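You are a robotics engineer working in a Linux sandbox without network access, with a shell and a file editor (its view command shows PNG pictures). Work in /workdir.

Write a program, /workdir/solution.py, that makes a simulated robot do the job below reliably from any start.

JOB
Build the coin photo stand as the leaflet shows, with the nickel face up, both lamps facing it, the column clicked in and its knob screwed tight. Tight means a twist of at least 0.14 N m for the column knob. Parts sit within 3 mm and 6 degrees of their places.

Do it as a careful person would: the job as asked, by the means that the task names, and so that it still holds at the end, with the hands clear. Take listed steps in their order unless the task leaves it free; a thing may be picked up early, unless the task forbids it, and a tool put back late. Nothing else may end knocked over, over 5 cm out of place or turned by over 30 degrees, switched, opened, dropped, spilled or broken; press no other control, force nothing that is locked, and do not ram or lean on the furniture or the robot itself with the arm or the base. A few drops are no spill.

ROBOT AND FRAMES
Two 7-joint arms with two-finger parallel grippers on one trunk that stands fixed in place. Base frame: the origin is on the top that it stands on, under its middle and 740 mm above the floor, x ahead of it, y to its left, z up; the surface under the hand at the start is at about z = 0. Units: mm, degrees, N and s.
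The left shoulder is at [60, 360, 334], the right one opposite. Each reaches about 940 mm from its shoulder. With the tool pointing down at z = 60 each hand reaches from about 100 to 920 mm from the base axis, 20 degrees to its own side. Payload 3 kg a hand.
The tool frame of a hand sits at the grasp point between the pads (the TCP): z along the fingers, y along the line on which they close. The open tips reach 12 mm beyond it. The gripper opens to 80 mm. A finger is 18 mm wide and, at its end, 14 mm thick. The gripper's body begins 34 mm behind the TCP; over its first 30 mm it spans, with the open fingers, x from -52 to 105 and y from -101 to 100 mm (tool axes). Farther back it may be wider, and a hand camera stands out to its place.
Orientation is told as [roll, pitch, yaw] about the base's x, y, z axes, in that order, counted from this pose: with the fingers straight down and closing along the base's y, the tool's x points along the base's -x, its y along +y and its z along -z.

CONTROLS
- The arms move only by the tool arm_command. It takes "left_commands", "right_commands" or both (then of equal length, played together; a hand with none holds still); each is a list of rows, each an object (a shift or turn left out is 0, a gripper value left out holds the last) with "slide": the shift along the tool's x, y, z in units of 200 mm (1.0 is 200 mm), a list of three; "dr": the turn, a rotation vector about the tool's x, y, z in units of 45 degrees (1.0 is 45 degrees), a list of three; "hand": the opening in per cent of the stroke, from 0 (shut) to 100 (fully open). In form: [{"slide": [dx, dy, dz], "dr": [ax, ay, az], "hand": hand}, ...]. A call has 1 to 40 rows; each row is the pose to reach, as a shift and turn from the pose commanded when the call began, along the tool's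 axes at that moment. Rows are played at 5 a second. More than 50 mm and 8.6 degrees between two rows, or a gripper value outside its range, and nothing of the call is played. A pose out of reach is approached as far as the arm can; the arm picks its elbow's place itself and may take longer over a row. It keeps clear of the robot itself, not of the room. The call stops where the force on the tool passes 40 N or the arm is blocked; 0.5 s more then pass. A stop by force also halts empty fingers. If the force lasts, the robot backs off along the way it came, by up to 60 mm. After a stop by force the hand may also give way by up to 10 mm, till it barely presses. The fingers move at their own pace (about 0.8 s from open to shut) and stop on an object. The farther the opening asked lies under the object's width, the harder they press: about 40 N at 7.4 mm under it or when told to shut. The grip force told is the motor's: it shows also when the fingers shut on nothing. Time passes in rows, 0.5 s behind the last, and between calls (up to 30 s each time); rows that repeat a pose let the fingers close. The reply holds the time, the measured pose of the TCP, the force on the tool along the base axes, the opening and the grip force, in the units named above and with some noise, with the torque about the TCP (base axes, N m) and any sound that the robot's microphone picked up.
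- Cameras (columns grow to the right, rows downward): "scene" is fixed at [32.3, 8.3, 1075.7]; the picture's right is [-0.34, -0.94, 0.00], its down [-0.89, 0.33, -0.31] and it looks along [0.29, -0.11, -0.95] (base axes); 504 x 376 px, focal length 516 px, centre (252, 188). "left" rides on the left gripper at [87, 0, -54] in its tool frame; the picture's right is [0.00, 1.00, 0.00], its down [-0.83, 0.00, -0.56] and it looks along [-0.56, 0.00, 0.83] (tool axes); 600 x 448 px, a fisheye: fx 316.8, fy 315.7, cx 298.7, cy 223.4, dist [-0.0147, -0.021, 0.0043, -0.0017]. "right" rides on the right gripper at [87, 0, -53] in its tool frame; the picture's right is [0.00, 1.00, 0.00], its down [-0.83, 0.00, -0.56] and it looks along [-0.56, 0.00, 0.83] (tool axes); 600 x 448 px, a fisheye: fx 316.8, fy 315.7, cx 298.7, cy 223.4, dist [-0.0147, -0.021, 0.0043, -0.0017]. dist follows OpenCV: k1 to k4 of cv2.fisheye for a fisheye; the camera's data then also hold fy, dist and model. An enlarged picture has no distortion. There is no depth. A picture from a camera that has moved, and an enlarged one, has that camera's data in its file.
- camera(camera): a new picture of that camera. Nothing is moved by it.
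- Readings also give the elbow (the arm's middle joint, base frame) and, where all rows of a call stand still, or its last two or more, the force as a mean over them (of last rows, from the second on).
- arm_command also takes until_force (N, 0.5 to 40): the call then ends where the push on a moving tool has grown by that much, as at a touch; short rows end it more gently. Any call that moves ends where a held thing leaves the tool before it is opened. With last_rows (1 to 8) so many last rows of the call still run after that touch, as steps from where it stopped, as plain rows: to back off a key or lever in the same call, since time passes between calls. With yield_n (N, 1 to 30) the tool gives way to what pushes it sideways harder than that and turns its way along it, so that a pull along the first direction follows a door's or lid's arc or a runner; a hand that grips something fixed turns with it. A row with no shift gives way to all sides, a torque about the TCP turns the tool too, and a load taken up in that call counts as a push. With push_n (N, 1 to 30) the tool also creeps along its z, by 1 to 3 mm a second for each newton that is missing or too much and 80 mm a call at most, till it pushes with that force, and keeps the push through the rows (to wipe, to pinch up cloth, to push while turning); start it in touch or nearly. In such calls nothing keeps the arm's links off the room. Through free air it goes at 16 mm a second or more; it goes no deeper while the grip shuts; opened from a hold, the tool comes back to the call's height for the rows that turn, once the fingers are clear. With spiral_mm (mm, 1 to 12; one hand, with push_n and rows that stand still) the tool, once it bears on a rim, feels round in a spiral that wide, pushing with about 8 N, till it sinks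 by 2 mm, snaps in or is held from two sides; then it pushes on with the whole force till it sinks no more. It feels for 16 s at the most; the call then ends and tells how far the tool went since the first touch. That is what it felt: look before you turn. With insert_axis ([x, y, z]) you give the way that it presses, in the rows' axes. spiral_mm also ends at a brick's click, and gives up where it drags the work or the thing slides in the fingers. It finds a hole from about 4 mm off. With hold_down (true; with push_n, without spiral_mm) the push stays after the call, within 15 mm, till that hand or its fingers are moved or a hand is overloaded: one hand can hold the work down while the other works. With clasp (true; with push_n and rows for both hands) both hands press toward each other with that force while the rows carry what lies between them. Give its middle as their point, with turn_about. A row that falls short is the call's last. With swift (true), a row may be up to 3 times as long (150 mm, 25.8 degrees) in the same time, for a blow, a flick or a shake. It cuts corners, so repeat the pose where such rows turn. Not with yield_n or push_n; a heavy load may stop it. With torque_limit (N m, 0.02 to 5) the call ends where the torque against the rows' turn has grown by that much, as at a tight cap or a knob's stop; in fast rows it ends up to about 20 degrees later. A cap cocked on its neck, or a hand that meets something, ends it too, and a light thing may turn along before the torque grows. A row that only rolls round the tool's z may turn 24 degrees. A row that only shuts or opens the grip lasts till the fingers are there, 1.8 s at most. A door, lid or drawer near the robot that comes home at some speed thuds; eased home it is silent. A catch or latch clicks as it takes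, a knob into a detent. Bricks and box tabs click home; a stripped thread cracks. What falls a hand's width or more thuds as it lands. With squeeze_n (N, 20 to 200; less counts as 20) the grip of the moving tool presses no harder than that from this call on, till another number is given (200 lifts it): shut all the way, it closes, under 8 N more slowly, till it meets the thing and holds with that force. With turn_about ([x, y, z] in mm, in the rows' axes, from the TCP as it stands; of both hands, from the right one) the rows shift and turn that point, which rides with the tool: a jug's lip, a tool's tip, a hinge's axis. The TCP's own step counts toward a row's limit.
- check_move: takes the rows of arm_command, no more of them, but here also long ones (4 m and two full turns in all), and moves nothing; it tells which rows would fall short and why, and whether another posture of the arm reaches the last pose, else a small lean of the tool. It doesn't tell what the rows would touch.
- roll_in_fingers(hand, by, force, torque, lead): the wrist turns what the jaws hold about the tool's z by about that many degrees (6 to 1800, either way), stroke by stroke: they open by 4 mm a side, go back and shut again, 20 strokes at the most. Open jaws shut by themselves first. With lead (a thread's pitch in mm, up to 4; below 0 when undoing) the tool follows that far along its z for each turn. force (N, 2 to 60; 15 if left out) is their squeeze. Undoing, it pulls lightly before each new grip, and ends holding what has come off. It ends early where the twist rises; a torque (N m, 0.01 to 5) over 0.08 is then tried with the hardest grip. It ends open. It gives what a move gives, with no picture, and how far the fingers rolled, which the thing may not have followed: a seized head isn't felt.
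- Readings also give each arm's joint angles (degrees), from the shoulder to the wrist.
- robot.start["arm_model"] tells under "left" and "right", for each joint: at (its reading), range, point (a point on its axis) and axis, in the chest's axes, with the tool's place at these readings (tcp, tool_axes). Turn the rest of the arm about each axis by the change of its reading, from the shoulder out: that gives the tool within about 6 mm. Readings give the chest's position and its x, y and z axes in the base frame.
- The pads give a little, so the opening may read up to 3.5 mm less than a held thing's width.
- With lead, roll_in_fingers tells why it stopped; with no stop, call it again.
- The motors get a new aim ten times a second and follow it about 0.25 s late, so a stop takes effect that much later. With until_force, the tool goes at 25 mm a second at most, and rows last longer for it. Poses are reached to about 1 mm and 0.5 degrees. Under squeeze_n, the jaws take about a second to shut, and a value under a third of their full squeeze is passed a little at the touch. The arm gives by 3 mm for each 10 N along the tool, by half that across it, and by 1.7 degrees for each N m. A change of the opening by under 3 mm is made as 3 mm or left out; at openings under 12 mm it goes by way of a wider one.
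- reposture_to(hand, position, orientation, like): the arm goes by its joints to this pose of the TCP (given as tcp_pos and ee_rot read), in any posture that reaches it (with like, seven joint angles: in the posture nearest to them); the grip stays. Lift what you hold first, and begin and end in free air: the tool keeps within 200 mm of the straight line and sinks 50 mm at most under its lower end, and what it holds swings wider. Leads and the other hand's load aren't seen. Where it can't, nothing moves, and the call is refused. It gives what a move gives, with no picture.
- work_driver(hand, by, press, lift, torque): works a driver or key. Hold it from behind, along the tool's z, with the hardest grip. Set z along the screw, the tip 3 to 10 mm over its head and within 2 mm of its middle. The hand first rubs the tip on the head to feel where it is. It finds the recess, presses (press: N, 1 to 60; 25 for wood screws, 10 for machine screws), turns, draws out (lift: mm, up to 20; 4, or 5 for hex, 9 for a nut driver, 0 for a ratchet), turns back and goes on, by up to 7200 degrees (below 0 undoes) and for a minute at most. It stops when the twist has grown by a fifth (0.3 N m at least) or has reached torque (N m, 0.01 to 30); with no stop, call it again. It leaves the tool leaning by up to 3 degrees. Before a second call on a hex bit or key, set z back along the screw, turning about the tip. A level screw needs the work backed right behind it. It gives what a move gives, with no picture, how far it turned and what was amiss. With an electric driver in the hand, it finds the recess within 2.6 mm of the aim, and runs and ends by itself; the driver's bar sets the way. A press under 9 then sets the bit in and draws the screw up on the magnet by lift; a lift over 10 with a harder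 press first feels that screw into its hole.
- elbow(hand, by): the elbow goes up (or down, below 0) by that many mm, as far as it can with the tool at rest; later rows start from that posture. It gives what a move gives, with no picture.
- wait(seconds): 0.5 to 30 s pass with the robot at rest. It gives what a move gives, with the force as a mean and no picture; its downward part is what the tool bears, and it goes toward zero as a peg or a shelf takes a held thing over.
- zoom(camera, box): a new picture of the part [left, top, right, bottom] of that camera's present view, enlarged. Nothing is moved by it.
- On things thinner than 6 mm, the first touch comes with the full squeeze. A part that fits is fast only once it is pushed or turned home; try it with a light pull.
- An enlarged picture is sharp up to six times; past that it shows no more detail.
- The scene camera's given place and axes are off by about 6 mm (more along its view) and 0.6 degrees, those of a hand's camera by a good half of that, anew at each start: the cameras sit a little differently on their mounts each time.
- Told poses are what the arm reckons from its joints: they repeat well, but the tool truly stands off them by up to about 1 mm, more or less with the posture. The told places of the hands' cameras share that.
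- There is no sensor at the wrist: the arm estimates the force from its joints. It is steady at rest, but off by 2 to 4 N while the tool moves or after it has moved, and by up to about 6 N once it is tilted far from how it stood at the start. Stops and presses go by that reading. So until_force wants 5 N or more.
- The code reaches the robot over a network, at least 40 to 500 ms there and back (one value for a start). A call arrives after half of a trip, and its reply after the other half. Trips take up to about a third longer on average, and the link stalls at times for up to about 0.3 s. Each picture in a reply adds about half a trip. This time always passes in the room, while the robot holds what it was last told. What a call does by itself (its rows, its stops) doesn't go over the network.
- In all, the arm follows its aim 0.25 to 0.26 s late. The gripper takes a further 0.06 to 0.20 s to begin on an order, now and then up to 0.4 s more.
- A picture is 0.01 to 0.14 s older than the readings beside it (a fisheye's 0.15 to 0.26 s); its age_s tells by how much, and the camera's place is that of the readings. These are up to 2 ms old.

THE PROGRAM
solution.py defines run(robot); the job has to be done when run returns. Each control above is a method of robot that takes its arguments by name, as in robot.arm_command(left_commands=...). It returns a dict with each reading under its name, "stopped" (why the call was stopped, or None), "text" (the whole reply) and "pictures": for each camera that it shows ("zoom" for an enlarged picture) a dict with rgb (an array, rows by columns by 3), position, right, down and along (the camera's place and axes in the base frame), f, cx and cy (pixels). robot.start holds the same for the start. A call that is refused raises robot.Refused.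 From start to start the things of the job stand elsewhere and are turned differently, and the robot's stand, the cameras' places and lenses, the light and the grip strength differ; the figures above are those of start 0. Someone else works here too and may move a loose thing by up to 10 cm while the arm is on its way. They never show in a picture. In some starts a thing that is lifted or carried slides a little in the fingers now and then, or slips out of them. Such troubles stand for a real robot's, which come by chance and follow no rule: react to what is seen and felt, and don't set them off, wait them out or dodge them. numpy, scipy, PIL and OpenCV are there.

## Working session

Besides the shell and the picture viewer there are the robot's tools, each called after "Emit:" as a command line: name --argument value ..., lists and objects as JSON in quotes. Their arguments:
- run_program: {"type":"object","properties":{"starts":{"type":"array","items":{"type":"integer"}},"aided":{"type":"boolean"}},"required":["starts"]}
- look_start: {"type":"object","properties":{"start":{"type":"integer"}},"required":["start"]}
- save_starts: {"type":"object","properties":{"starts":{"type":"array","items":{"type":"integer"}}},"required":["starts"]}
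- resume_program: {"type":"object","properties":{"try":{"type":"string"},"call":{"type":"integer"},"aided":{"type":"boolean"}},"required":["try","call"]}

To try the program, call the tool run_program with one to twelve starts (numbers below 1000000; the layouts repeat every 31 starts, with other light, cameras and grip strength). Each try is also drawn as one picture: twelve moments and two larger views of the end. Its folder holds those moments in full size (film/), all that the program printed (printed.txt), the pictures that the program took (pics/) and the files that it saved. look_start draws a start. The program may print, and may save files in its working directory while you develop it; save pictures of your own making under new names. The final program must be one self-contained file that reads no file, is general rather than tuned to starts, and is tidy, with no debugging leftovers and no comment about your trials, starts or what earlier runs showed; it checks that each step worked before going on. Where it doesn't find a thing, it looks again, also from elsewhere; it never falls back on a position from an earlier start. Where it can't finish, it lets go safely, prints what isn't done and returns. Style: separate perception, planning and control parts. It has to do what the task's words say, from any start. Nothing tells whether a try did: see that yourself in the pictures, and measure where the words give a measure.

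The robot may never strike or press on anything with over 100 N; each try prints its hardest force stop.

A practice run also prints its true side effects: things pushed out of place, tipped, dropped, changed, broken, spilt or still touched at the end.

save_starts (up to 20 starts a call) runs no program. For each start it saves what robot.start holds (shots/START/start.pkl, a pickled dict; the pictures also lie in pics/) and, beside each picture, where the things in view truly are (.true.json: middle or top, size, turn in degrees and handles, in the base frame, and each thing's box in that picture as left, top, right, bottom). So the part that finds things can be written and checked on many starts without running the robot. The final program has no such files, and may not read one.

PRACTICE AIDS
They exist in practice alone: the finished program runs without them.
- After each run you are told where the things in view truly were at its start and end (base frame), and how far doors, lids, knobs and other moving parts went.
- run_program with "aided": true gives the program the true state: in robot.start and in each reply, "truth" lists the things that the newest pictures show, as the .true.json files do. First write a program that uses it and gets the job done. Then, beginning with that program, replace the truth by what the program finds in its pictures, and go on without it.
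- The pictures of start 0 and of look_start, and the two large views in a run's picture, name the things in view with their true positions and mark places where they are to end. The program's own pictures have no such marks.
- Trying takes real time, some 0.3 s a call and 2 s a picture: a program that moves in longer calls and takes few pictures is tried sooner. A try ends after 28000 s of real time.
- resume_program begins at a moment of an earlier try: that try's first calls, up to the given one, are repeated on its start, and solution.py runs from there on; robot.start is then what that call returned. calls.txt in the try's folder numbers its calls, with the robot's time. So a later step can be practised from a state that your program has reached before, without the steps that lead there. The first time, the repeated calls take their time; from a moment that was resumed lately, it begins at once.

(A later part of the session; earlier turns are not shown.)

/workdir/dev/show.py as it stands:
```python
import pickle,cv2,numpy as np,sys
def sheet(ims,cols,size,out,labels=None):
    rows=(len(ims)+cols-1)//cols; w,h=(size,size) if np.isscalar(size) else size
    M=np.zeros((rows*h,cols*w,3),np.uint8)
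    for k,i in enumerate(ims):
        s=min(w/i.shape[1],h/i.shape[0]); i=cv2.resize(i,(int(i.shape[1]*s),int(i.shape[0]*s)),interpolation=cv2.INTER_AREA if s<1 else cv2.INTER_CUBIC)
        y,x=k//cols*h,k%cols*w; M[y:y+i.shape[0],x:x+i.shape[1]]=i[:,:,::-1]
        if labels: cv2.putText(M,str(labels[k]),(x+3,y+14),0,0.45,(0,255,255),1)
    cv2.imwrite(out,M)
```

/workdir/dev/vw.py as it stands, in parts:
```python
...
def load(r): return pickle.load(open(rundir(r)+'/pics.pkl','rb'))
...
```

```bash
cd /workdir && cat src/g_plan.py
```

```text
# ======================================================================================
# Planning: free space, grasps and routes
# ======================================================================================

NEAR = 25.0
EITHER = dict.fromkeys(SIDES, 0)        # the arms that may be used, each with its cost
APPROACH = 30.0
# The room above the table that may be taken by anything, and by a loose part.
HIGH_LAYER, LOW_LAYER = (Body(Shape([Prism(400, 900, 0, height, 530)]), np.eye(4)) for height in (268, 160))


@lru_cache
def hand_points(opening):
    """Points on the hand in the tool frame, and the room that each should keep."""
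    parts = ((fingers(opening), 6, 0.0), (PALM, 11, 1.5), (WRIST, 20, 8))
    points = [np.concatenate([np.concatenate([solid.surface(step), solid.rims()]) for solid in shape.solids])
              for shape, step, _ in parts]
    return np.concatenate(points), np.concatenate([np.full(len(some), room)
                                                   for some, (_, _, room) in zip(points, parts)])


def way_out(tool):
    """The direction, as near to upward as can be, in which open fingers leave a part."""
    return unit(Z - tool[2, 1] * tool[:3, 1])


def raised(tool, height):
    return shift(z=height) @ tool


class Hold(NamedTuple):
    """A way to hold a part, with the tool's pose in the part's frame."""
    cost: float
    width: float
    tool: np.ndarray


class Grasp(NamedTuple):
    """An arm at the place where it takes a part or lets it go."""
    side: str
    tool: np.ndarray
    posture: np.ndarray
    opening: float
    cost: float


class Transfer(NamedTuple):
    """Taking a part up and bringing it to a goal, which is a seat or a place to set it down."""
    pick: Grasp | None
    place: Grasp
    hold: Hold
    goal: np.ndarray
    seat: np.ndarray | None
    cost: float


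class World:
    """What stands where, and how much room that leaves."""

    def __init__(self):
        self.things = []
        self.postures = {side: PARKED for side in SIDES}
        self.wall = NEAREST_WALL
        self.unexplored = [HIGH_LAYER]
        self.failures = []          # the grasps that failed in the present step, each with its penalty

    def the(self, kind):
        return next(thing for thing in self.things if thing.kind is kind)

    def count(self, kind):
        return sum(thing.kind is kind for thing in self.things)

    def parts(self):
        return [thing for thing in self.things if thing.kind.seats]

    def loose_parts(self):
        return [part for part in self.parts() if part.seat is None]

    def movable_parts(self):
        return [part for part in self.parts() if part.seat is None or part.kind not in FASTENED]

    def next_parts(self):
        """The loose parts that would do for the next step."""
        return [part for part in self.loose_parts() if part.kind in self.undone()[:1]]

    def undone(self):
        """The steps whose parts are not in their seats."""
        seated = [part.kind for part in self.parts() if part.seat is not None]
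        return tuple(kind for index, kind in enumerate(STEPS) if STEPS[:index + 1].count(kind) > seated.count(kind))

    def free_seats(self, kind):
        return [seat for seat in kind.seats if not any(thing.seat is seat for thing in self.things)]

    def forget(self, thing):
        self.things = [other for other in self.things if other is not thing]

    def add(self, thing):
        self.things.append(thing)
        if thing.kind is BASE:
            for part in self.things:
                if part.seat is not None:
                    part.pose = thing.pose @ part.seat

    def move_base(self, place):
        """Gives the base a new pose; the parts on it go along."""
        base = self.the(BASE)
        motion = place @ inverse(base.pose)
        for thing in self.things:
            if thing is base or thing.seat is not None:
                thing.pose = motion @ thing.pose

    def doubt(self, grasp):
        """The cost of a grasp for being like others that have failed."""
        return sum(penalty for failed, penalty in self.failures
                   if failed.side == grasp.side and apart(failed.tool, grasp.tool) < 12)

    def blockers(self, *ignore):
        return [thing.bulk for thing in self.things if thing not in ignore]

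    def obstacles(self, side, *ignore, parked=True):
        other = next(name for name in SIDES if name != side)
        arm = arm_body(other, tuple(PARKED if parked else self.postures[other]))
        return [*room_bodies(self.wall), *self.unexplored, arm, *self.blockers(*ignore)]

    def seat_pose(self, seat):
        return self.the(BASE).pose @ seat

    def depth(self, part):
        """How far a loose part reaches down into one of its seats."""
        offsets = [part.pose[:3, 3] - self.seat_pose(seat)[:3, 3] for seat in part.kind.seats]
        return max([0] + [part.kind.entry - z for x, y, z in offsets if np.hypot(x, y) < 6])


@lru_cache
def room_bodies(wall):
    """The table, the walls, the shelf and the robot's fixed parts."""
    prisms = [Prism(2000, 2000, -200, 0), Prism(200, 2000, 0, 2000, 970), Prism(200, 2000, 715, 2000, 700),
              Prism(2000, 200, 0, 2000, 0, wall - 200), *ROBOT_FEET.shape.solids]
    return [Body(Shape([prism]), np.eye(4)) for prism in prisms]


@lru_cache
def arm_body(side, posture):
    tools, balls = forward(side, posture)
    centres, radii = [*balls[0], transform(tools[0], -60 * Z)], [*BALL_RADII, 115]
    return Body(Shape([Prism(radius, None, z - radius, z + radius, x, y)
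                       for (x, y, z), radius in zip(centres, radii)]), np.eye(4))


def gaps(points, rooms, obstacles):
    """For each obstacle and each set of points, the least spare room, up to NEAR."""
    spare = np.full((len(obstacles), len(points)), NEAR)
    reach = rooms.max() + NEAR
    low, high = points.min((0, 1)) - reach, points.max((0, 1)) + reach
    for row, body in zip(spare, obstacles):
        corners = transform(body.pose, body.shape.vertices)
        first, last = corners.min(0), corners.max(0)
        if np.all(first < high) and np.all(last > low):
            near = (points > first - reach) & (points < last + reach)
            sets, members = np.nonzero(near[..., 0] & near[..., 1] & near[..., 2])
            np.minimum.at(row, sets, body.distance(points[sets, members]) - rooms[members])
    return spare


def nearness(room):
    return 3 * np.maximum(0, 1 - room / 9) ** 2


def crowding(tools, opening, obstacles):
    """The cost of the hand's nearness to obstacles at these tool poses; infinite where it touches."""
    points, rooms = hand_points(round(opening))
    spare = gaps(np.array([transform(tool, points) for tool in tools]), rooms, obstacles).min(1)
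    return np.inf if spare.min() < 0 else nearness(spare).sum()


def arm_room(side, postures, obstacles):
    """The least room round an arm's links in each posture."""
    return gaps(forward(side, postures)[1], BALL_RADII, obstacles).min(0)


def best_posture(side, tool, ends, obstacles, start=None):
    """The best posture at a tool pose from which the arm also gets to the poses `ends`, and its cost."""
    found = postures_for(side, tool)
    costs = strain(found) + (0 if start is None else np.abs(found - start).max(1) / 90)
    order = np.argsort(costs)[:60:2]
    if len(order) == 0:
        return None, np.inf
    for index in order[arm_room(side, found[order], obstacles) > 18][:6]:
        others = [posture_near(side, end, found[index]) for end in ends]
        if all(other is not None and np.abs(other - found[index]).max() < 45
               and arm_room(side, other, obstacles) > 10 for other in others):
            return found[index], costs[index] + strain(np.array([found[index], *others])).max() / 2
    return None, np.inf


def points_down(tool):
    return tool[2, 2] < -0.2 and abs(tool[2, 1]) < 0.6


def tilt_cost(tools):
    return (angle_between(tools[..., :3, 2], -Z) / 35) ** 2


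def grasps_at(tool, width, rise, obstacles, sides):
    """For each arm that can, the grasp at a tool pose which it can enter and leave from above."""
    if not points_down(tool):
        return []
    sweep = [pose(step * way_out(tool)) @ tool for step in (0, 15, 35, 65)]
    cost, opening = np.inf, width
    for spare, extra in ((13, 0), (7, 1.5)):
        if cost > 2 + extra:
            cost, opening = min((cost, opening),
                                (extra + crowding(sweep, width + spare, obstacles[sides[0]]), width + spare))
    if cost == np.inf:
        return []
    found = [(side, *best_posture(side, tool, [raised(tool, rise)], obstacles[side])) for side in sides]
    return [Grasp(side, tool, posture, opening, cost + tilt_cost(tool) + effort) for side, posture, effort in found
            if posture is not None]


def contact(kind, grip, tool):
    """The points, one for each square mm, at which a finger's pad bears on a part."""
    pad = transform(tool, PAD + grip.width / 2 * Y)
    touched = pad[kind.shape.distance(pad) < 0.7]
    slips_off = kind.round and not (np.any(touched[:, 0] > 3) and np.any(touched[:, 0] < -3))
    return touched[:0] if slips_off else touched


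@lru_cache
def usual_holds(kind):
    """The holds that suit the fitting of a kind of part, the best first."""
    found = []
    for grip in kind.grips:
        for tilt in grip.tilts:
            for back in (0, 5, 10, 14) if abs(tilt) >= 30 else (0,):
                tool = pose(grip.point) @ turn(Z, grip.heading) @ DOWN @ turn(Y, tilt) @ shift(z=-back)
                if len(contact(kind, grip, tool)) >= 36:
                    seen_end_on = angle_between(tool[:3, :3] @ CAMERA_MOUNT[:3, 3], Z) < 10
                    cost = grip.cost + min(abs(tilt), 30) / 6 + back / 5 + 3 * seen_end_on
                    found.append(Hold(cost, grip.width, tool))
    return sorted(found, key=lambda hold: hold.cost)


@lru_cache
def all_holds(kind):
    """Holds all over a kind of part; they cost more the less they touch and the further off its middle."""
    found = []
    for grip in {grip.heading: grip for grip in kind.grips}.values():
        frame = turn(Z, grip.heading)
        corners = transform(inverse(frame), kind.shape.vertices)
        xs, zs = (spread(corners[:, axis].min(), corners[:, axis].max(), np.ptp(corners[:, axis]) / 7) for axis in (0, 2))
        for x, z, tilt in itertools.product(xs, zs, range(0, 360, 15)):
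            tool = frame @ shift(x, 0, z) @ turn(Y, tilt) @ shift(z=-PAD[:, 2].max())
            touched = contact(kind, grip, tool)
            if len(touched) >= 32:
                lever = length(cross(touched.mean(0) - kind.shape.centre, tool[:3, 1]))
                found.append(Hold(200 / len(touched) + lever / 12, grip.width, tool))
    return found


def approaches(part, hold):
    """The tool poses, with their costs, that lead to a hold. Closing fingers right a leaning part a little."""
    rolls = (0,) if is_flat(part, 4) else (0, 10, -10)
    tools = [(place @ hold.tool @ about(8 * Z, turn(X, roll)), abs(roll) / 4)
             for roll in rolls for place in same_poses(part)]
    return [(tool, cost) for tool, cost in tools if points_down(tool)]


def holds_with_room(world, part):
    """Of all holds of a part, the best ones among those for which the hand has room."""
    obstacles, found = world.obstacles("left"), []
    for hold in all_holds(part.kind):
        with suppress(ValueError):
            tools, costs = map(np.array, zip(*approaches(part, hold)))
            room = spare_room(tools, hold.width + 7, None, obstacles)
            found.append((hold.cost + (costs + tilt_cost(tools) + nearness(room))[room > 0].min(), hold))
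    return [hold for _, hold in sorted(found, key=lambda entry: entry[0])[:60]]


def picks(world, part, hold, sides):
    """For each arm that can, its best grasp of a part in a given hold; the best first."""
    obstacles = {side: world.obstacles(side) for side in sides}
    found = sorted((grasp._replace(cost=grasp.cost + cost + sides[grasp.side] + world.doubt(grasp))
                    for tool, cost in approaches(part, hold)
                    for grasp in grasps_at(tool, hold.width, 90, obstacles, list(sides))), key=lambda grasp: grasp.cost)
    return [grasp for index, grasp in enumerate(found)
            if grasp.cost < np.inf and all(grasp.side != better.side for better in found[:index])]


def best_place(world, part, goals, hold, side, rise):
    """The best grasp for letting a part go at one of the goals, and that goal."""
    others = world.obstacles(side, part)
    found = [(grasp._replace(cost=grasp.cost + world.doubt(grasp)), goal) for goal in goals
             for grasp in grasps_at(goal @ hold.tool, hold.width, rise, {side: [*others, Body(part.shape, goal)]}, [side])]
    return min(found, key=lambda entry: entry[0].cost, default=(None, None))


def plan_fitting(world, part, sides, limit):
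    """The best transfer of a part straight to a free seat, if one costs less than the limit."""
    kind, best = part.kind, None
    for hold in usual_holds(kind):
        camera_below = hold.tool[2, 0] < -0.6
        if hold.cost >= limit or camera_below or kind is KNOB and hold.tool[2, 2] > -0.999:
            continue
        for pick in picks(world, part, hold, sides):
            for seat in world.free_seats(kind) if hold.cost + pick.cost < limit else ():
                goals = [world.seat_pose(seat) @ twin for twin in kind.twins]
                place, goal = best_place(world, part, goals, hold, pick.side, kind.entry + 45)
                if place and hold.cost + pick.cost + place.cost < limit:
                    limit = hold.cost + pick.cost + place.cost
                    best = Transfer(pick, place, hold, goal, seat, limit)
    return best


def free_spots(world, part):
    """Places on the table or on a board where a part may be set down, the best first."""
    grid = np.array([(x, y, 0.0) for x in range(170, 620, 20) for y in range(-520, 340, 20)])
    boards = [thing for thing in world.things if thing.kind in (STAGE_BOARD, CAMERA_BOARD)]
    for board in boards:
        inset = np.abs(transform(inverse(board.pose), grid)[:, :2]) - board.shape.high[:2]
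        grid[inset.max(1) < -25, 2] = BOARD_TOP
    others = [body for body in world.obstacles("left", part) if body.shape.high[2] > 0]
    low, high = (np.min([body.distance(grid + z * Z) for body in others], 0) for z in (4, 60))
    on_board = grid[:, 2] > 0
    holders = [Body(Shape(board.shape.solids[1:]), board.pose) for board in boards]
    low[on_board] = np.min([body.distance(grid[on_board] + 4 * Z)
                            for body in (*holders, *world.blockers(part, *boards))], 0)
    worth = (np.minimum(low, 70) + np.minimum(high, 110) - length(grid - world.the(BASE).centre) / 8
             - np.maximum(0, 280 - grid[:, 0]))
    spots = []
    for index in np.argsort(-worth):
        if low[index] > 42 and all(length(grid[index] - spot) > 55 for spot in spots):
            spots.append(grid[index])
    return spots[:14]


def level_rests(part, hold, rest):
    """The poses of a way of resting at which the fingers of a hold close level and point downward."""
    slants = {tuple(np.round((twin @ hold.tool)[2, :3], 1)): twin for twin in same_poses(part.at(rest))}
    return [twin for slant, twin in slants.items() if abs(slant[1]) < 0.15 and slant[2] < 0]


def place_at_spot(world, part, hold, side, rests, spot):
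    """The best grasp for setting a part down at a spot, in any heading, and the part's pose there."""
    goals = [resting(part.kind, turn(Z, heading) @ rest, spot, spot[2])
             for heading in range(0, 360, 30) for rest in rests]
    return best_place(world, part, goals, hold, side, 60)


def plan_putting_away(world, part, side, hold):
    """A transfer that sets down a part which is in the hand already; upright if that can be."""
    for rest, spot in itertools.product(part.kind.rests + part.kind.rare_rests, free_spots(world, part)):
        place, goal = place_at_spot(world, part, hold, side, level_rests(part, hold, rest), spot)
        if place and place.cost < np.inf:
            return Transfer(None, place, hold, goal, None, place.cost)
    return None


def plan_setting_down(world, part, sides, holds, rest, is_useful, first_will_do=False):
    """The best transfer that sets a part down in a given way of resting, at a useful place."""
    best, limit, spots = None, np.inf, free_spots(world, part)
    for hold in holds:
        rests = level_rests(part, hold, rest)
        for pick in picks(world, part, hold, sides) if rests and hold.cost + 4 < limit else ():
            for rank, spot in enumerate(spots):
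                so_far = hold.cost + pick.cost + rank / 3
                if so_far + 2 >= limit:
                    break
                place, goal = place_at_spot(world, part, hold, pick.side, rests, spot)
                if place and so_far + place.cost < limit:
                    now, part.pose = part.pose, settled(part.at(goal))
                    if is_useful():
                        limit = so_far + place.cost
                        best = Transfer(pick, place, hold, goal, None, limit)
                    part.pose = now
                    if best and first_will_do:
                        return best
    return best


def plan_usual(world, part, sides):
    """A part goes straight to its seat if a good grasp allows it; else it is first stood up or turned."""
    def fitting(arms=EITHER, limit=20):
        return plan_fitting(world, part, arms, limit)

    def standing(arms=EITHER):
        return plan_setting_down(world, part, arms, holds, UPRIGHT, fitting)

    kind, holds = part.kind, usual_holds(part.kind)
    height = abs(part.pose[2, 2]) if kind.reversible else part.pose[2, 2]
    lying = min((kind.rests + kind.rare_rests)[1:], key=lambda rest: abs(rest[2, 2]) - rest[2, :2] @ part.pose[2, :2])
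    return (height > -0.3 and (fitting(sides) or standing(sides))
            or height < 0.7 and plan_setting_down(world, part, sides, holds, lying, standing, True)
            or fitting(sides, np.inf))


def plan_moving(world, part, sides):
    """A transfer that takes a part, in any hold, from a tight place to a free one."""
    def is_useful():
        return plan_usual(world, part, EITHER)

    holds = holds_with_room(world, part)
    return (plan_setting_down(world, part, sides, holds, settled(part), is_useful, True)
            or plan_setting_down(world, part, sides, holds, part.pose, is_useful, True))


def plan_transfer(world, part, sides):
    return plan_usual(world, part, sides) or plan_moving(world, part, sides)


def in_the_way(world, part):
    """A loose part that has to be moved before another can be grasped, or None."""
    for other in sorted(world.loose_parts(), key=lambda other: other.distance(part.centre)):
        if other is not part and other.distance(part.centre) < 130:
            world.forget(other)
            helps = plan_transfer(world, part, EITHER)
            world.add(other)
            if helps:
                return other
    return None


def plan_look(world, side, start, thing, earlier=()):
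    """Tool poses and postures from which a hand's camera sees a thing well, the best first."""
    obstacles, blockers = world.obstacles(side), world.blockers(thing)
    points = thing.shape.lines[1][thin_out(len(thing.shape.lines[1]), 80)]
    points = transform(thing.pose, points[points[:, 2] > 2])
    options = []
    for heading, slant, distance in itertools.product(range(0, 360, 30), (12, 36), (140, 200, 290)):
        tool = turn(Z, heading) @ DOWN @ turn(Y, 24 - slant)
        sight = tool[:3, :3] @ turn(Y, -24)[:3, 2]
        eye = thing.centre - (distance + thing.shape.radius) * sight
        tool[:3, 3] = eye - tool[:3, :3] @ CAMERA_MOUNT[:3, 3]
        hidden = np.any([body.hides(points, eye) for body in blockers], 0).mean()
        alike = sum(max(0, 1 - angle_between(sight, view.pose[:3, 2]) / 50) for view in earlier)
        edge_on = 1 - abs(sight @ thing.pose[:3, 1]) if thing.kind is LAMP else 0
        options.append((8 * hidden + 5 * alike + 5 * edge_on + distance / 70 - slant / 30, tool))
    found = []
    for cost, tool in sorted(options, key=lambda option: option[0]):
        if len(found) < 6 and spare_room(tool[None], 80, None, obstacles).min() > 16:
            posture, effort = best_posture(side, tool, [], obstacles, start)
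            found += [] if posture is None else [(cost + effort, tool, posture)]
    return [option[1:] for option in sorted(found, key=lambda option: option[0])]


def spare_room(tools, opening, load, obstacles):
    """The least room round the hand and its load, a body in the tool frame, at each tool pose."""
    points, rooms = hand_points(round(opening))
    if load is not None:
        carried = np.concatenate([solid.rims() for solid in load.shape.solids] + [load.shape.skin[0][::3]])
        points = np.concatenate([points, transform(load.pose, carried)])
        rooms = np.concatenate([rooms, np.zeros(len(carried))])
    placed = points @ tools[:, :3, :3].transpose(0, 2, 1) + tools[:, None, :3, 3]
    return gaps(placed, rooms, obstacles).min(0)


class Router:
    """Finds a way for an arm from one posture to another, as straight moves of its joints."""

    def __init__(self, side, start, goal, opening, load, obstacles, refused=()):
        self.side, self.ends, self.refused = side, np.array([start, goal]), refused
        self.opening, self.load, self.obstacles = opening, load, obstacles
        self.room_at_ends = self.room(self.ends)

    def room(self, postures):
        hand = spare_room(forward(self.side, postures)[0], self.opening, self.load, self.obstacles)
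        return np.minimum(hand, arm_room(self.side, postures, self.obstacles) + 8)

    def is_free(self, route):
        """Whether a route keeps its distance; near an end that is tight it may keep less."""
        for first, last in zip(route, route[1:]):
            steps = np.linspace(first, last, int(np.abs(last - first).max() / 2.5) + 2)
            from_ends = np.abs(steps[:, None] - self.ends).max(2)
            needed = np.minimum(20, (self.room_at_ends + 0.4 * from_ends).min(1) - 2)
            if (any(np.abs(steps - posture).max(1).min() < 5 for posture in self.refused)
                    or any(np.any(self.room(steps[some]) < needed[some]) for some in (np.s_[::5], np.s_[:]))):
                return False
        return True

    def exits(self, posture):
        """The free ways from a posture straight up, the shortest first."""
        tool = forward(self.side, posture)[0][0]
        higher = (posture_near(self.side, raised(tool, height), posture) for height in (60, 130, 210))
        return [[posture], *([posture, end] for end in higher if end is not None and self.is_free([posture, end]))]

    def plan(self):
        if self.room_at_ends[1] < -3:
            return None
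        if self.is_free(self.ends):
            return list(self.ends)
        ups, downs = (self.exits(end) for end in self.ends)
        middle = self.ends.mean(0)
        for between in ([], [np.r_[middle[0], READY[1:6], middle[6]]], [np.r_[READY[:6], middle[6]]]):
            for up, down in sorted(itertools.product(range(len(ups)), range(len(downs))), key=sum):
                if self.is_free([ups[up][-1], *between, downs[down][-1]]):
                    return ups[up] + between + downs[down][::-1]
        route = self.grow(ups, downs)
        return route and self.shorten(route)

    def grow(self, ups, downs):
        """Grows branches from both ends in random directions till two of them can be joined."""
        chance, middle = np.random.default_rng(0), self.ends.mean(0)
        for attempt in range(400):
            mine, theirs = (ups, downs) if attempt % 2 else (downs, ups)
            aim = np.clip(middle + chance.normal(0, 15 + attempt / 8, 7), JOINT_LOW + 10, JOINT_HIGH - 10)
            branch = min(mine, key=lambda branch: length(branch[-1] - aim))
            aim = branch[-1] + (aim - branch[-1]) * min(1, 50 / length(aim - branch[-1]))
            tool = forward(self.side, aim)[0][0]
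            if tool[2, 2] < -0.3 and tool[2, 3] < 650 and self.is_free([branch[-1], aim]):
                mine.append([*branch, aim])
                other = min(theirs, key=lambda branch: length(branch[-1] - aim))
                if self.is_free([aim, other[-1]]):
                    return mine[-1] + other[::-1] if mine is ups else other + mine[-1][::-1]
        return None

    def shorten(self, route):
        short = route[:1]
        while len(route) > 1:
            skip = next(index for index in range(len(route) - 1, 0, -1)
                        if index == 1 or self.is_free([route[0], route[index]]))
            route = route[skip:]
            short.append(route[0])
        return short


def waypoints(side, route):
    """A route's postures and enough between them to keep each move short."""
    for first, last in zip(route, route[1:]):
        ends = forward(side, np.array([first, last]))[0][:, :3, 3]
        count = int(max(np.abs(last - first)[:6].max() / 50, abs(last - first)[6] / 100, length(ends[1] - ends[0]) / 300))
        yield from np.linspace(first, last, count + 2)[1:]


def tool_path(side, first, last):
    """The tool's poses, each a short step apart, on the straight move of the joints between two postures."""
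    tools = forward(side, np.linspace(first, last, 200))[0]
    path = [tools[0]]
    for tool in tools:
        twist = pose_to_twist(inverse(path[-1]) @ tool)
        if length(twist[:3]) > 20 or length(twist[3:]) > 5:
            path.append(tool)
    return [*path[1:], tools[-1]]
```

```bash
cd /workdir && cat dev/ev.sh dev/lg.sh dev/tail.py dev/vw.py dev/edit.py; ls; ls tries 2>/dev/null | tail -20
```

```text
#!/bin/bash
# ev.sh RUN [from] : the events of a run
W=${W:-230} /workdir/dev/lg.sh $1 | grep -E "#|push_n|roll|STOP|REFUSED|heard|Error|File|queeze" | uniq | sed -e 's/head pan, tilt: [^]]*]//' -e 's/ M \[[^]]*\]//' | awk -v p="${2:-==}" '$0~p{f=1} f'
#!/bin/bash
# lg.sh RUN [from-pattern] : compact log without travel lines
d=$(ls -d /workdir/runs/$1* | head -1)
grep -v "camera$" $d/log.txt | grep -v " repo .* dq[0-9]*  *$" | sed -e 's/  */ /g' -e 's/\[ /[/g' -e 's/ \]/]/g' -e 's/commands=/n/' | cut -c1-${W:-330}


# ---------------- development hooks ----------------
import time as _time, pickle as _pickle, traceback as _tb, os as _os, re as _re
np.set_printoptions(suppress=True, precision=2, linewidth=220)
_log = open("log.txt", "w")
def note(*words):
    print("   #", *[round(float(w), 2) if isinstance(w, (float, np.floating)) else w for w in words], file=_log, flush=True)
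class _Spy:
    def __init__(s, robot): s.r = robot; s.start = robot.start; s.Refused = robot.Refused; s.n = 0; s.pics = []; s.last = robot.start
    def __getattr__(s, name):
        def call(**k):
            s.n += 1
            try: r = getattr(s.r, name)(**k)
            except s.r.Refused as e:
                print(s.n, name, "REFUSED", e, {a: np.round(b).tolist() for a, b in k.items() if a in ("position", "orientation", "like", "box")}, file=_log, flush=True); raise
            if name in ("camera", "zoom"):
                p = list(r["pictures"].values())[0]; h = k["camera"]
                q = {**p, "rgb": cv2.imencode(".png", p["rgb"])[1]}
                s.pics.append((s.n, h, name, q, {x: s.last[h + "_" + x] for x in ("tcp_pos", "ee_rot", "gripper_width")},
                               [(t.kind.name, t.pose.copy(), t.seat is not None) for t in _B[0].world.things], _B[0].arms[h].mount_error.copy(), r.get("truth")))
                if name == "camera": print(s.n, "camera", file=_log)
                return r
            if name == "check_move":
                print(s.n, "   # check", r["text"][:300], file=_log); return r
            s.last = r
            h = k.get("hand") or ("left" if "left_commands" in k else "right" if "right_commands" in k else None)
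            if h:
                o = {a: (len(b) if a.endswith("commands") else np.round(b, 2).tolist()) for a, b in k.items() if a not in ("hand", "position", "orientation", "like", "insert_axis")}
                o = " ".join("%s=%s" % (a[-8:], b) for a, b in o.items())
                extra = " ".join(l for l in r["text"].split("\n") if not _re.match(r"(left.joints|right.joints|left_|right_|time|chest|head pan|It is shown|truth|stopped in row.*changed by as much)", l))[:600]
                dq = "dq%.0f" % np.abs(np.array(k["like"]) - r[h + "_joint angles"]).max() if "like" in k else ""
                print(s.n, "t%.0f" % r["time"], name[:4], h[0], o, np.array(r[h + "_tcp_pos"]), np.round(r[h + "_ee_rot"]), *(["q", str(np.round(r[h + "_joint angles"]).astype(int).tolist()).replace(" ", "")] if "like" in k or "steer" in [f.name for f in _tb.extract_stack()] else []), "w", r[h + "_gripper_width"], "g", r[h + "_grip_force"], "F", np.array(r[h + "_force"]), "M", np.array(r[h + "_torque"]), dq, "STOP" if r["stopped"] else "", extra, file=_log, flush=True)
            return r
        return call
_B = []
_init = Scout.__init__
def _spy_init(self, robot): _B.append(self); _init(self, robot)
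Scout.__init__ = _spy_init
_run = run
def run(robot):
    spy = _Spy(robot); t = _time.time()
    try: _run(spy)
    except Exception: _tb.print_exc(file=_log); print("CRASH", _tb.format_exc()[-120:])
    note("real time", _time.time() - t, "cpu", _time.process_time())
    _pickle.dump(spy.pics, open("pics.pkl", "wb"))
    _pickle.dump(([(t.kind.name, t.pose, t.seat) for t in _B[0].world.things], _B[0].world.wall, _B[0].world.postures), open("world.pkl", "wb"))
from common import *
K={k.name:k for k in NAMES.values()}
def rundir(r): return glob.glob(f'/workdir/runs/{r}*')[0] if '_' not in r else f'/workdir/runs/{r}'
def load(r): return pickle.load(open(rundir(r)+'/pics.pkl','rb'))
def toolof(d): return pose(d['tcp_pos'],Rotation.from_euler('xyz',d['ee_rot'],degrees=True).as_matrix())@DOWN
def view_of(e):
    n,h,name,q,d,things,E,truth=e; T=toolof(d)
    v=View({**q,'rgb':cv2.imdecode(q['rgb'],-1)},E,[Body(fingers(d['gripper_width']),T),Body(PALM,T)]); v.tool=T; v.n=n; v.hand=h
    return v,[Thing(K[k],p) for k,p,s in things]
if __name__=='__main__':
    P={e[0]:e for e in load(sys.argv[1])}; ims=[]; raw='raw' in sys.argv
    for n in [int(a) for a in sys.argv[2:] if a.isdigit()]:
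        v,th=view_of(P[n]); im=v.rgb.copy() if raw else draw(v,th,th)
        if im.shape[0]!=600: im=np.pad(im,((0,600-im.shape[0]),(0,0),(0,0)))
        cv2.putText(im,str(n),(5,20),0,.7,(255,255,0),2); ims.append(im)
    sheet(ims,min(3,len(ims)),(600,600) if len(ims)<4 else (500,500),'m.png')
def world_at_end(r):
    th,wall,post=pickle.load(open(rundir(r)+'/world.pkl','rb')); w=World(); w.unexplored=[]; w.wall=wall; w.postures=post
    for k,p,s in th:
        t=Thing(K[k],p); t.seat=None if s is None else min(t.kind.seats,key=lambda x:np.abs(x-s).sum()); w.things.append(t)
    return w
def sub(path, pairs):
    path = '/workdir/src/' + path if '/' not in path else path
    s = open(path).read()
    for a, b in pairs:
        assert s.count(a) == 1, (path, s.count(a), a)
        s = s.replace(a, b)
    open(path, 'w').write(s)
build.sh
dev
pics
runs
shots
solution.py
src
start0
```

```bash
cd /workdir && W=170 dev/ev.sh 023_start5 "== macro" | head -120
```

```text
 # == macro camera 0
 # inspect 0.86 [0.59 0.34 0.04]
 # plan right 11.15 tilts 10.01 75.0 seat
 # inspect 0.81 [-0.67 0.02 0.16]
524 t887 arm_ r n4 queeze_n=40.0 [546.2 -324. 21.2] [-0. -10. -176.] w 39.2 g 31.7 F [-1.1 -0.4 3.] 
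 # held 0.79 [0.34 0.44 0.1 0.01 -0.13 0.03]
 # base 0.27 [-5.67 -1. -0.18 -0. 0.01 0.18]
 # SETBACK the base is not where it was
 # == macro camera 1
 # held 0.8 [-0.02 0.01 -0. -0.02 -0.01 -0.08]
 # held 0.8 [-1.33 -0.35 0.36 0.02 0.28 0.1]
 # miss [0.24 -0.34 -0.]
549 t919 arm_ r n7 il_force=9 [570.5 -259.8 63.9] [0. 75. -75.] w 39.2 g 32.5 F [-3.7 1.1 0.9] STOP 
 # down [-0.5 0.17 -0.82 -0.12 0.26 -0.1]
 # SETBACK a part can't be found
 # == macro camera 2
 # SETBACK a part can't be found
 # == macro camera 3
 # SETBACK a part can't be found
 # == macro camera 4
 # SETBACK a part can't be found
 # == macro camera 5
 # SETBACK a part can't be found
 # == macro camera 6
 # SETBACK a part can't be found
 # == macro camera 7
 # SETBACK a part can't be found
 # == macro camera 8
 # SETBACK a part can't be found
 # == macro camera 9
 # SETBACK a part can't be found
 # == macro camera 10
 # SETBACK a part can't be found
 # == macro camera 11
 # SETBACK a part can't be found
 # real time 1778.2 cpu 182.62
```

```bash
cd /workdir && W=200 dev/lg.sh 023_start5 | awk '/== macro camera 0/{f=1} f' | head -70; ls runs/023_start5; cat runs/023_start5/*.txt | grep -i -A25 "truly\|at the end" | head -60
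```

```text
 # == macro camera 0
 # inspect 0.86 [0.59 0.34 0.04]
 # plan right 11.15 tilts 10.01 75.0 seat
517 t878 arm_ r n1 [522.8 -337.2 132.9] [-0. -12. 90.] w 53.0 g 0.0 F [-2.5 -1.2 0.8] M [0.22 -0.36 0.02] 
 # inspect 0.81 [-0.67 0.02 0.16]
522 t883 arm_ r n1 [546.6 -323.9 46.1] [-0. -10. -176.] w 53.0 g 0.1 F [-1.5 -0.7 2.2] M [0.13 -0.3 0.18] 
523 t885 arm_ r n5 il_force=10 [546.4 -324. 21.1] [-0. -10. -176.] w 53.0 g 0.1 F [-1.1 -0.4 3.] M [0.14 -0.34 0.1] 
524 t887 arm_ r n4 queeze_n=40.0 [546.2 -324. 21.2] [-0. -10. -176.] w 39.2 g 31.7 F [-1.1 -0.4 3.] M [0.13 -0.35 0.11] 
525 t889 arm_ r n7 [546.6 -323.7 51.4] [-0. -10. -176.] w 39.2 g 32.1 F [0.7 -0.8 -0.5] M [0.2 -0.1 0.07] 
526 t890 arm_ r n2 [546.2 -323.6 81.4] [-0. -10. -176.] w 39.2 g 32.0 F [-1. -0.3 -0.1] M [-0.01 -0.27 -0.07] 
 # held 0.79 [0.34 0.44 0.1 0.01 -0.13 0.03]
 # base 0.27 [-5.67 -1. -0.18 -0. 0.01 0.18]
 # SETBACK the base is not where it was
 # == macro camera 1
 # held 0.8 [-0.02 0.01 -0. -0.02 -0.01 -0.08]
 # held 0.8 [-1.33 -0.35 0.36 0.02 0.28 0.1]
548 t917 arm_ r n5 [570.2 -260. 69.6] [0. 75. -74.] w 39.2 g 31.8 F [-3.7 0.7 -0.4] M [0.04 -0.42 -0.22] 
 # miss [0.24 -0.34 -0.]
549 t919 arm_ r n7 il_force=9 [570.5 -259.8 63.9] [0. 75. -75.] w 39.2 g 32.5 F [-3.7 1.1 0.9] M [-0.02 -0.33 -0.21] STOP 
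 # down [-0.5 0.17 -0.82 -0.12 0.26 -0.1]
551 t921 arm_ r n1 [570.5 -259.8 63.9] [0. 75. -75.] w 53.2 g 0.1 F [-3.4 1.2 0.1] M [0.01 -0.34 -0.21] 
552 t923 arm_ r n6 [570.2 -259.7 88.3] [0. 75. -75.] w 53.2 g 0.1 F [-1.7 2.7 -0.3] M [0.05 -0.37 -0.09] 
553 t924 arm_ r n1 [570.1 -259.5 119.] [0. 75. -75.] w 53.2 g 0.1 F [-4.1 0.8 -1.6] M [0.24 -0.4 -0.33] 
 # SETBACK a part can't be found
 # == macro camera 2
 # SETBACK a part can't be found
 # == macro camera 3
 # SETBACK a part can't be found
 # == macro camera 4
 # SETBACK a part can't be found
 # == macro camera 5
 # SETBACK a part can't be found
 # == macro camera 6
 # SETBACK a part can't be found
 # == macro camera 7
 # SETBACK a part can't be found
 # == macro camera 8
 # SETBACK a part can't be found
 # == macro camera 9
 # SETBACK a part can't be found
 # == macro camera 10
 # SETBACK a part can't be found
 # == macro camera 11
 # SETBACK a part can't be found
 # real time 1778.2 cpu 182.62
calls.txt
film
film.png
log.txt
pics
pics.pkl
printed.txt
solution.py
world.pkl
```

```bash
cd /workdir/dev && export OMP_NUM_THREADS=1 && python3 -c "
from vw import *
P=load('023_start5')
print([(e[0],e[2]) for e in P if 500<e[0]<640])
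"; sed -n 1,60p common.py
```

```text
[(501, 'zoom'), (515, 'camera'), (516, 'zoom'), (520, 'camera'), (521, 'zoom'), (532, 'camera'), (533, 'zoom'), (534, 'zoom'), (536, 'camera'), (537, 'zoom'), (538, 'zoom'), (545, 'camera'), (546, 'zoom'), (547, 'zoom'), (557, 'camera'), (561, 'camera'), (565, 'camera'), (570, 'camera'), (574, 'camera'), (578, 'camera'), (581, 'camera'), (588, 'camera'), (592, 'camera'), (595, 'camera'), (598, 'camera'), (602, 'camera'), (605, 'camera'), (608, 'camera'), (611, 'camera'), (618, 'camera'), (621, 'camera'), (624, 'camera'), (627, 'camera'), (631, 'camera'), (635, 'camera'), (638, 'camera')]
import sys,pickle,json,glob,time,os
sys.path.insert(0,'/workdir/dev')
from sol import *
import sol
from show import sheet
np.set_printoptions(suppress=True,precision=2,linewidth=200)
NAMES={'photo stand base':BASE,'coin stage':STAGE,'nickel capsule':CAPSULE,'diffuser tube':TUBE,'plug-in lamp':LAMP,'height spacer':SPACER,'camera arm':ARM,'macro camera':CAMERA,'square column':COLUMN,'column knob':KNOB,'photo stand leaflet':LEAFLET,'stage parts board':STAGE_BOARD,'camera parts board':CAMERA_BOARD}
def truth_of(s):
    out={}
    for f in glob.glob(f'/workdir/shots/{s}/pics/*.true.json'):
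        t=json.load(open(f)); t=t if isinstance(t,list) else t['things']
        for e in t:
            if e['name'] in NAMES: out[(e['name'],tuple(e['centre']))]=e
    return list(out.values())
def draw(view,bodies,blockers=(),col=(0,255,255),im=None,k=1):
    im=cv2.resize(view.rgb,None,fx=k,fy=k,interpolation=cv2.INTER_CUBIC) if im is None else im
    for b in bodies:
        P,_=view.edge_points(b,[o for o in blockers if o is not b])
        for u,v in view.project(transform(b.pose,P)): cv2.circle(im,(int(((u+.5)*k-.5)*16),int(((v+.5)*k-.5)*16)),12,col,-1,cv2.LINE_AA,4)
    return im
def survey(s):
    D=pickle.load(open(f'/workdir/runs/008_start{s}/data.pkl','rb')); E={h:np.eye(4) for h in('left','right')}; V=[]
    for h,n,p,T,q in D:
        if n=='wide': v=View(p,E[h],[Body(fingers(80),T),Body(PALM,T)]); v.hand=h; V.append(v)
    return V,E
STARTS=(0,1,2,3,4,5,6,8,9,10,12,13)
```

```bash
cd /workdir/dev && export OMP_NUM_THREADS=1 && python3 vw.py 023_start5 532 533 534 557 561 565
```

```text
(no output)
```

View /workdir/dev/m.png

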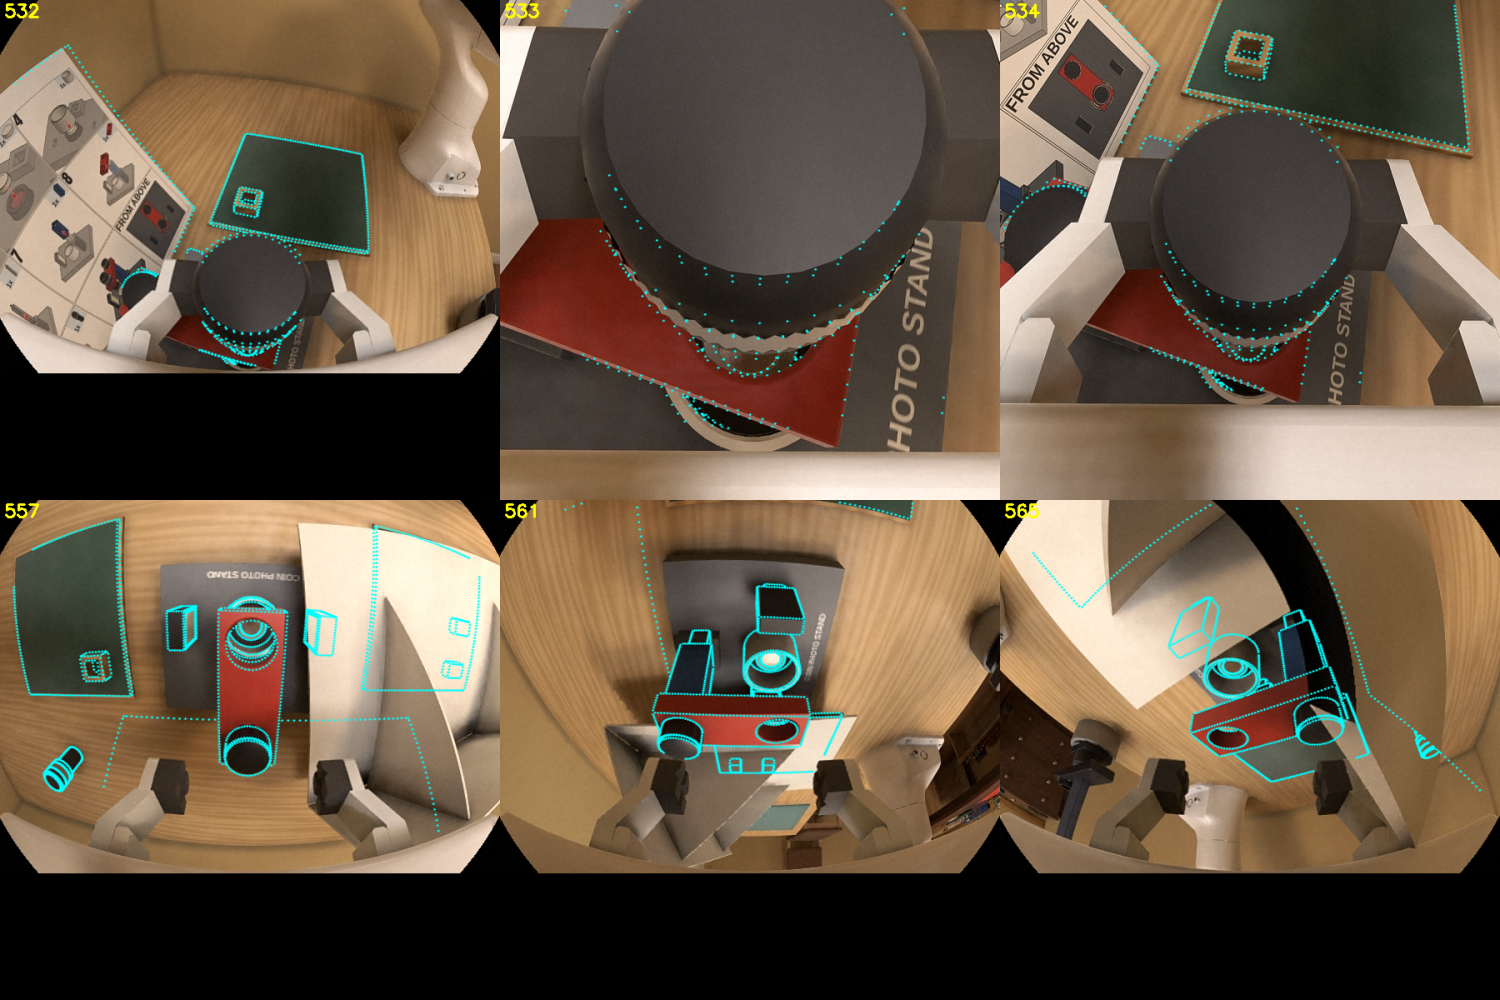

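View /workdir/runs/023_start5/film.png

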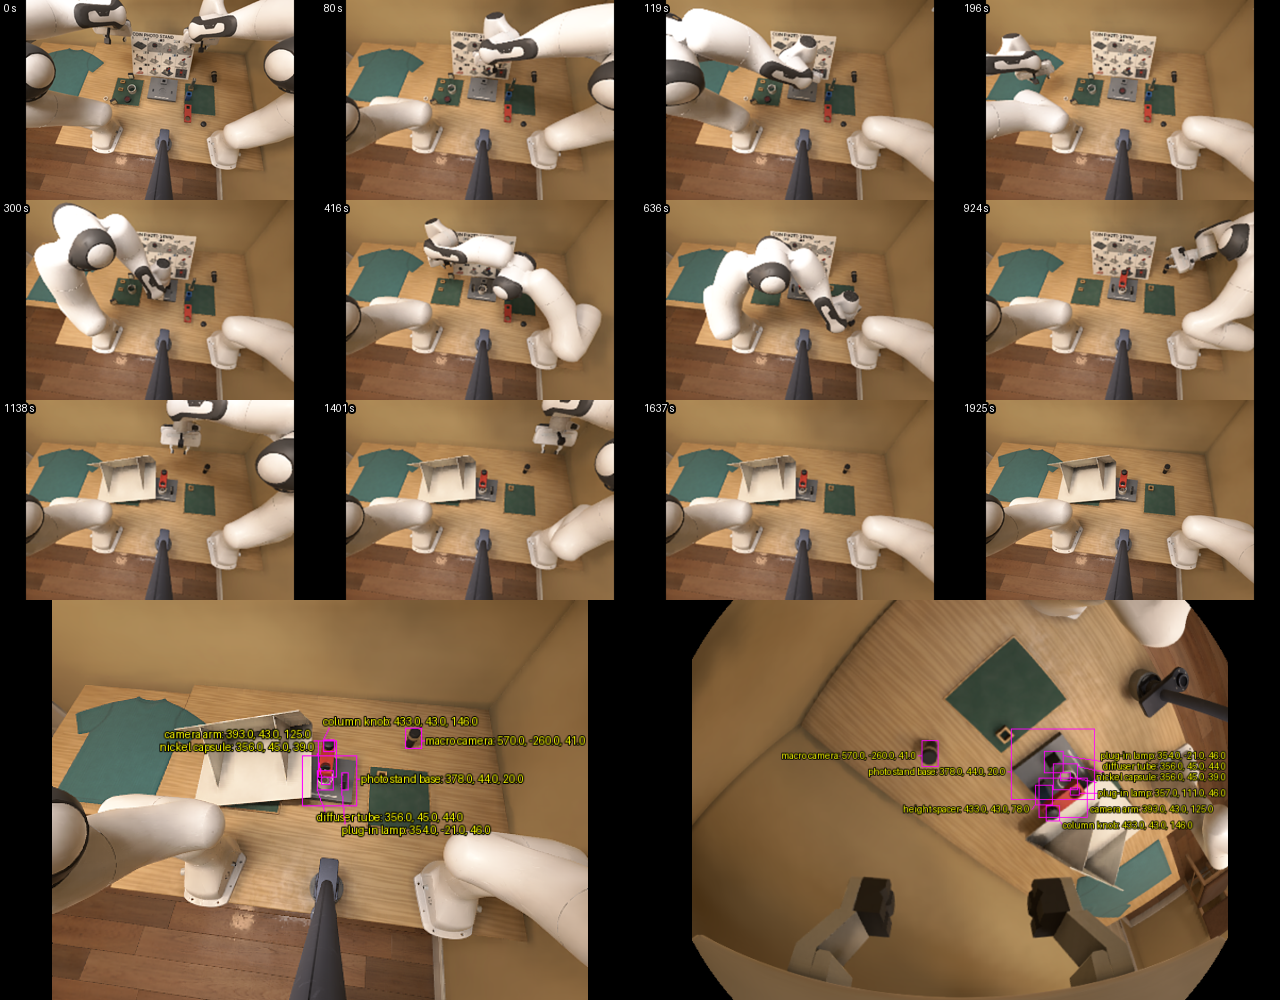

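```bash
cd /workdir && sed -n '/^524 /,/^566 /p' runs/023_start5/log.txt | sed -e 's/  */ /g' | cut -c1-230; cat runs/023_start5/printed.txt
```

```text
524 t887 arm_ r commands=4 queeze_n=40.0 [ 546.2 -324. 21.2] [ -0. -10. -176.] w 39.2 g 31.7 F [-1.1 -0.4 3. ] M [ 0.13 -0.35 0.11] 
525 t889 arm_ r commands=7 [ 546.6 -323.7 51.4] [ -0. -10. -176.] w 39.2 g 32.1 F [ 0.7 -0.8 -0.5] M [ 0.2 -0.1 0.07] 
526 t890 arm_ r commands=2 [ 546.2 -323.6 81.4] [ -0. -10. -176.] w 39.2 g 32.0 F [-1. -0.3 -0.1] M [-0.01 -0.27 -0.07] 
527 t892 repo r [ 546.1 -323. 291.4] [ -0. -10. -176.] q [3,-2,1,126,0,66,-180] w 39.2 g 31.8 F [-2.1 0.5 -0.2] M [ 0.03 -0.37 0.07] dq3 
528 t894 repo r [ 480.6 -125.4 298. ] [ 43. 6. 154.] q [27,14,12,106,-23,99,-107] w 39.2 g 31.7 F [-1.7 -0.5 0.2] M [-0.06 -0.39 0.28] dq1 
529 t897 repo r [355.2 44.8 356.6] [ 1. 75. 105.] q [58,29,17,87,-46,132,-34] w 39.2 g 31.8 F [-3. -0.8 1.1] M [-0.12 -0.18 0.66] dq1 
530 t898 repo r [356.2 44.4 226.7] [ 0. 75. 104.] q [57,39,16,91,-43,122,-24] w 39.2 g 31.6 F [-2. 1. 1.6] M [-0.06 -0.13 0.5 ] dq2 
532 camera
 # held 0.79 [ 0.34 0.44 0.1 0.01 -0.13 0.03]
 # base 0.27 [-5.67 -1. -0.18 -0. 0.01 0.18]
 # SETBACK the base is not where it was
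 # == macro camera 1
536 camera
 # held 0.8 [-0.02 0.01 -0. -0.02 -0.01 -0.08]
539 t906 repo r [419.4 -75.8 310.1] [-13. 39. 61.] q [38,7,11,113,-22,96,-12] w 39.2 g 31.8 F [-1.8 0.1 2. ] M [ 0.15 -0.24 0.34] dq3 
540 t908 repo r [ 443.3 -193.4 394.5] [ 0. -0. 23.] q [25,-25,-1,135,0,70,1] w 39.2 g 31.8 F [-0.8 0.2 0. ] M [-0.03 -0.16 0.06] dq1 
541 t910 repo r [ 497.4 -208.9 266.7] [ 18. 36. -16.] q [9,4,-2,124,31,80,15] w 39.2 g 31.9 F [-3.8 1.2 0.6] M [-0.04 -0.66 0.01] dq3 
542 t911 repo r [ 570.2 -260.8 150.8] [ 0. 75. -75.] q [-10,33,1,114,61,90,30] w 39.2 g 31.9 F [-4. 1.5 -0.8] M [ 0.07 -0.41 -0.25] dq0 
543 t912 repo r [ 570.5 -259.7 91.1] [ 0. 75. -74.] q [-10,41,2,110,61,87,26] w 39.2 g 32.1 F [-3. 0.8 -2.2] M [ 0.2 -0.39 -0.2 ] dq1 
545 camera
 # held 0.8 [-1.33 -0.35 0.36 0.02 0.28 0.1 ]
548 t917 arm_ r commands=5 [ 570.2 -260. 69.6] [ 0. 75. -74.] w 39.2 g 31.8 F [-3.7 0.7 -0.4] M [ 0.04 -0.42 -0.22] 
 # miss [ 0.24 -0.34 -0. ]
549 t919 arm_ r commands=7 il_force=9 [ 570.5 -259.8 63.9] [ 0. 75. -75.] w 39.2 g 32.5 F [-3.7 1.1 0.9] M [-0.02 -0.33 -0.21] STOP 
 # down [-0.5 0.17 -0.82 -0.12 0.26 -0.1 ]
551 t921 arm_ r commands=1 [ 570.5 -259.8 63.9] [ 0. 75. -75.] w 53.2 g 0.1 F [-3.4 1.2 0.1] M [ 0.01 -0.34 -0.21] 
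552 t923 arm_ r commands=6 [ 570.2 -259.7 88.3] [ 0. 75. -75.] w 53.2 g 0.1 F [-1.7 2.7 -0.3] M [ 0.05 -0.37 -0.09] 
553 t924 arm_ r commands=1 [ 570.1 -259.5 119. ] [ 0. 75. -75.] w 53.2 g 0.1 F [-4.1 0.8 -1.6] M [ 0.24 -0.4 -0.33] 
554 t926 repo r [486.9 -96.8 161. ] [ -0. 46. -36.] q [9,22,11,118,34,73,36] w 53.2 g 0.1 F [-2.4 -0.8 -0.4] M [ 0.09 -0.53 -0.24] dq1 
555 t927 repo r [390.1 44.5 233.3] [-0. 12. 0.] q [29,7,20,124,8,58,44] w 53.2 g 0.1 F [-2.3 -2. 1.1] M [ 0.22 -0.48 -0.04] dq1 
557 camera
558 t931 repo r [385.3 8.6 224.2] [ 9. 0. 46.] q [26,-1,21,137,13,45,-8] w 53.2 g 0.1 F [-2.5 -2.1 0.3] M [ 0.26 -0.42 0. ] dq9 
559 t933 repo r [378.1 -36.2 218.9] [ 0. -12. 90.] q [38,-9,7,150,18,32,-60] w 53.2 g 0.1 F [-1.1 0.1 0.6] M [ 0.09 -0.26 0.06] dq3 
561 camera
562 t937 repo r [392.9 51.7 219.2] [ 1. -5. 168.] q [40,7,10,127,4,49,-121] w 53.2 g 0.0 F [-2.2 -2.2 -0.5] M [ 0.21 -0.41 0.09] dq5 
563 t940 repo r [418.8 113.7 218.2] [ -0. -12. -120.] q [33,23,23,105,-10,66,-180] w 53.2 g 0.0 F [-1.9 0.8 0.8] M [-0.12 -0.41 0.09] dq0 
565 camera
566 t945 repo r [418. 114. 278.9] [ -0. -12. -120.] q [32,19,24,101,-9,74,-181] w 53.2 g 0.0 F [-0.8 -0.2 -0.3] M [-0.07 -0.27 0.19] dq1 
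Stopped: a step failed too often. Not done: macro camera.
```

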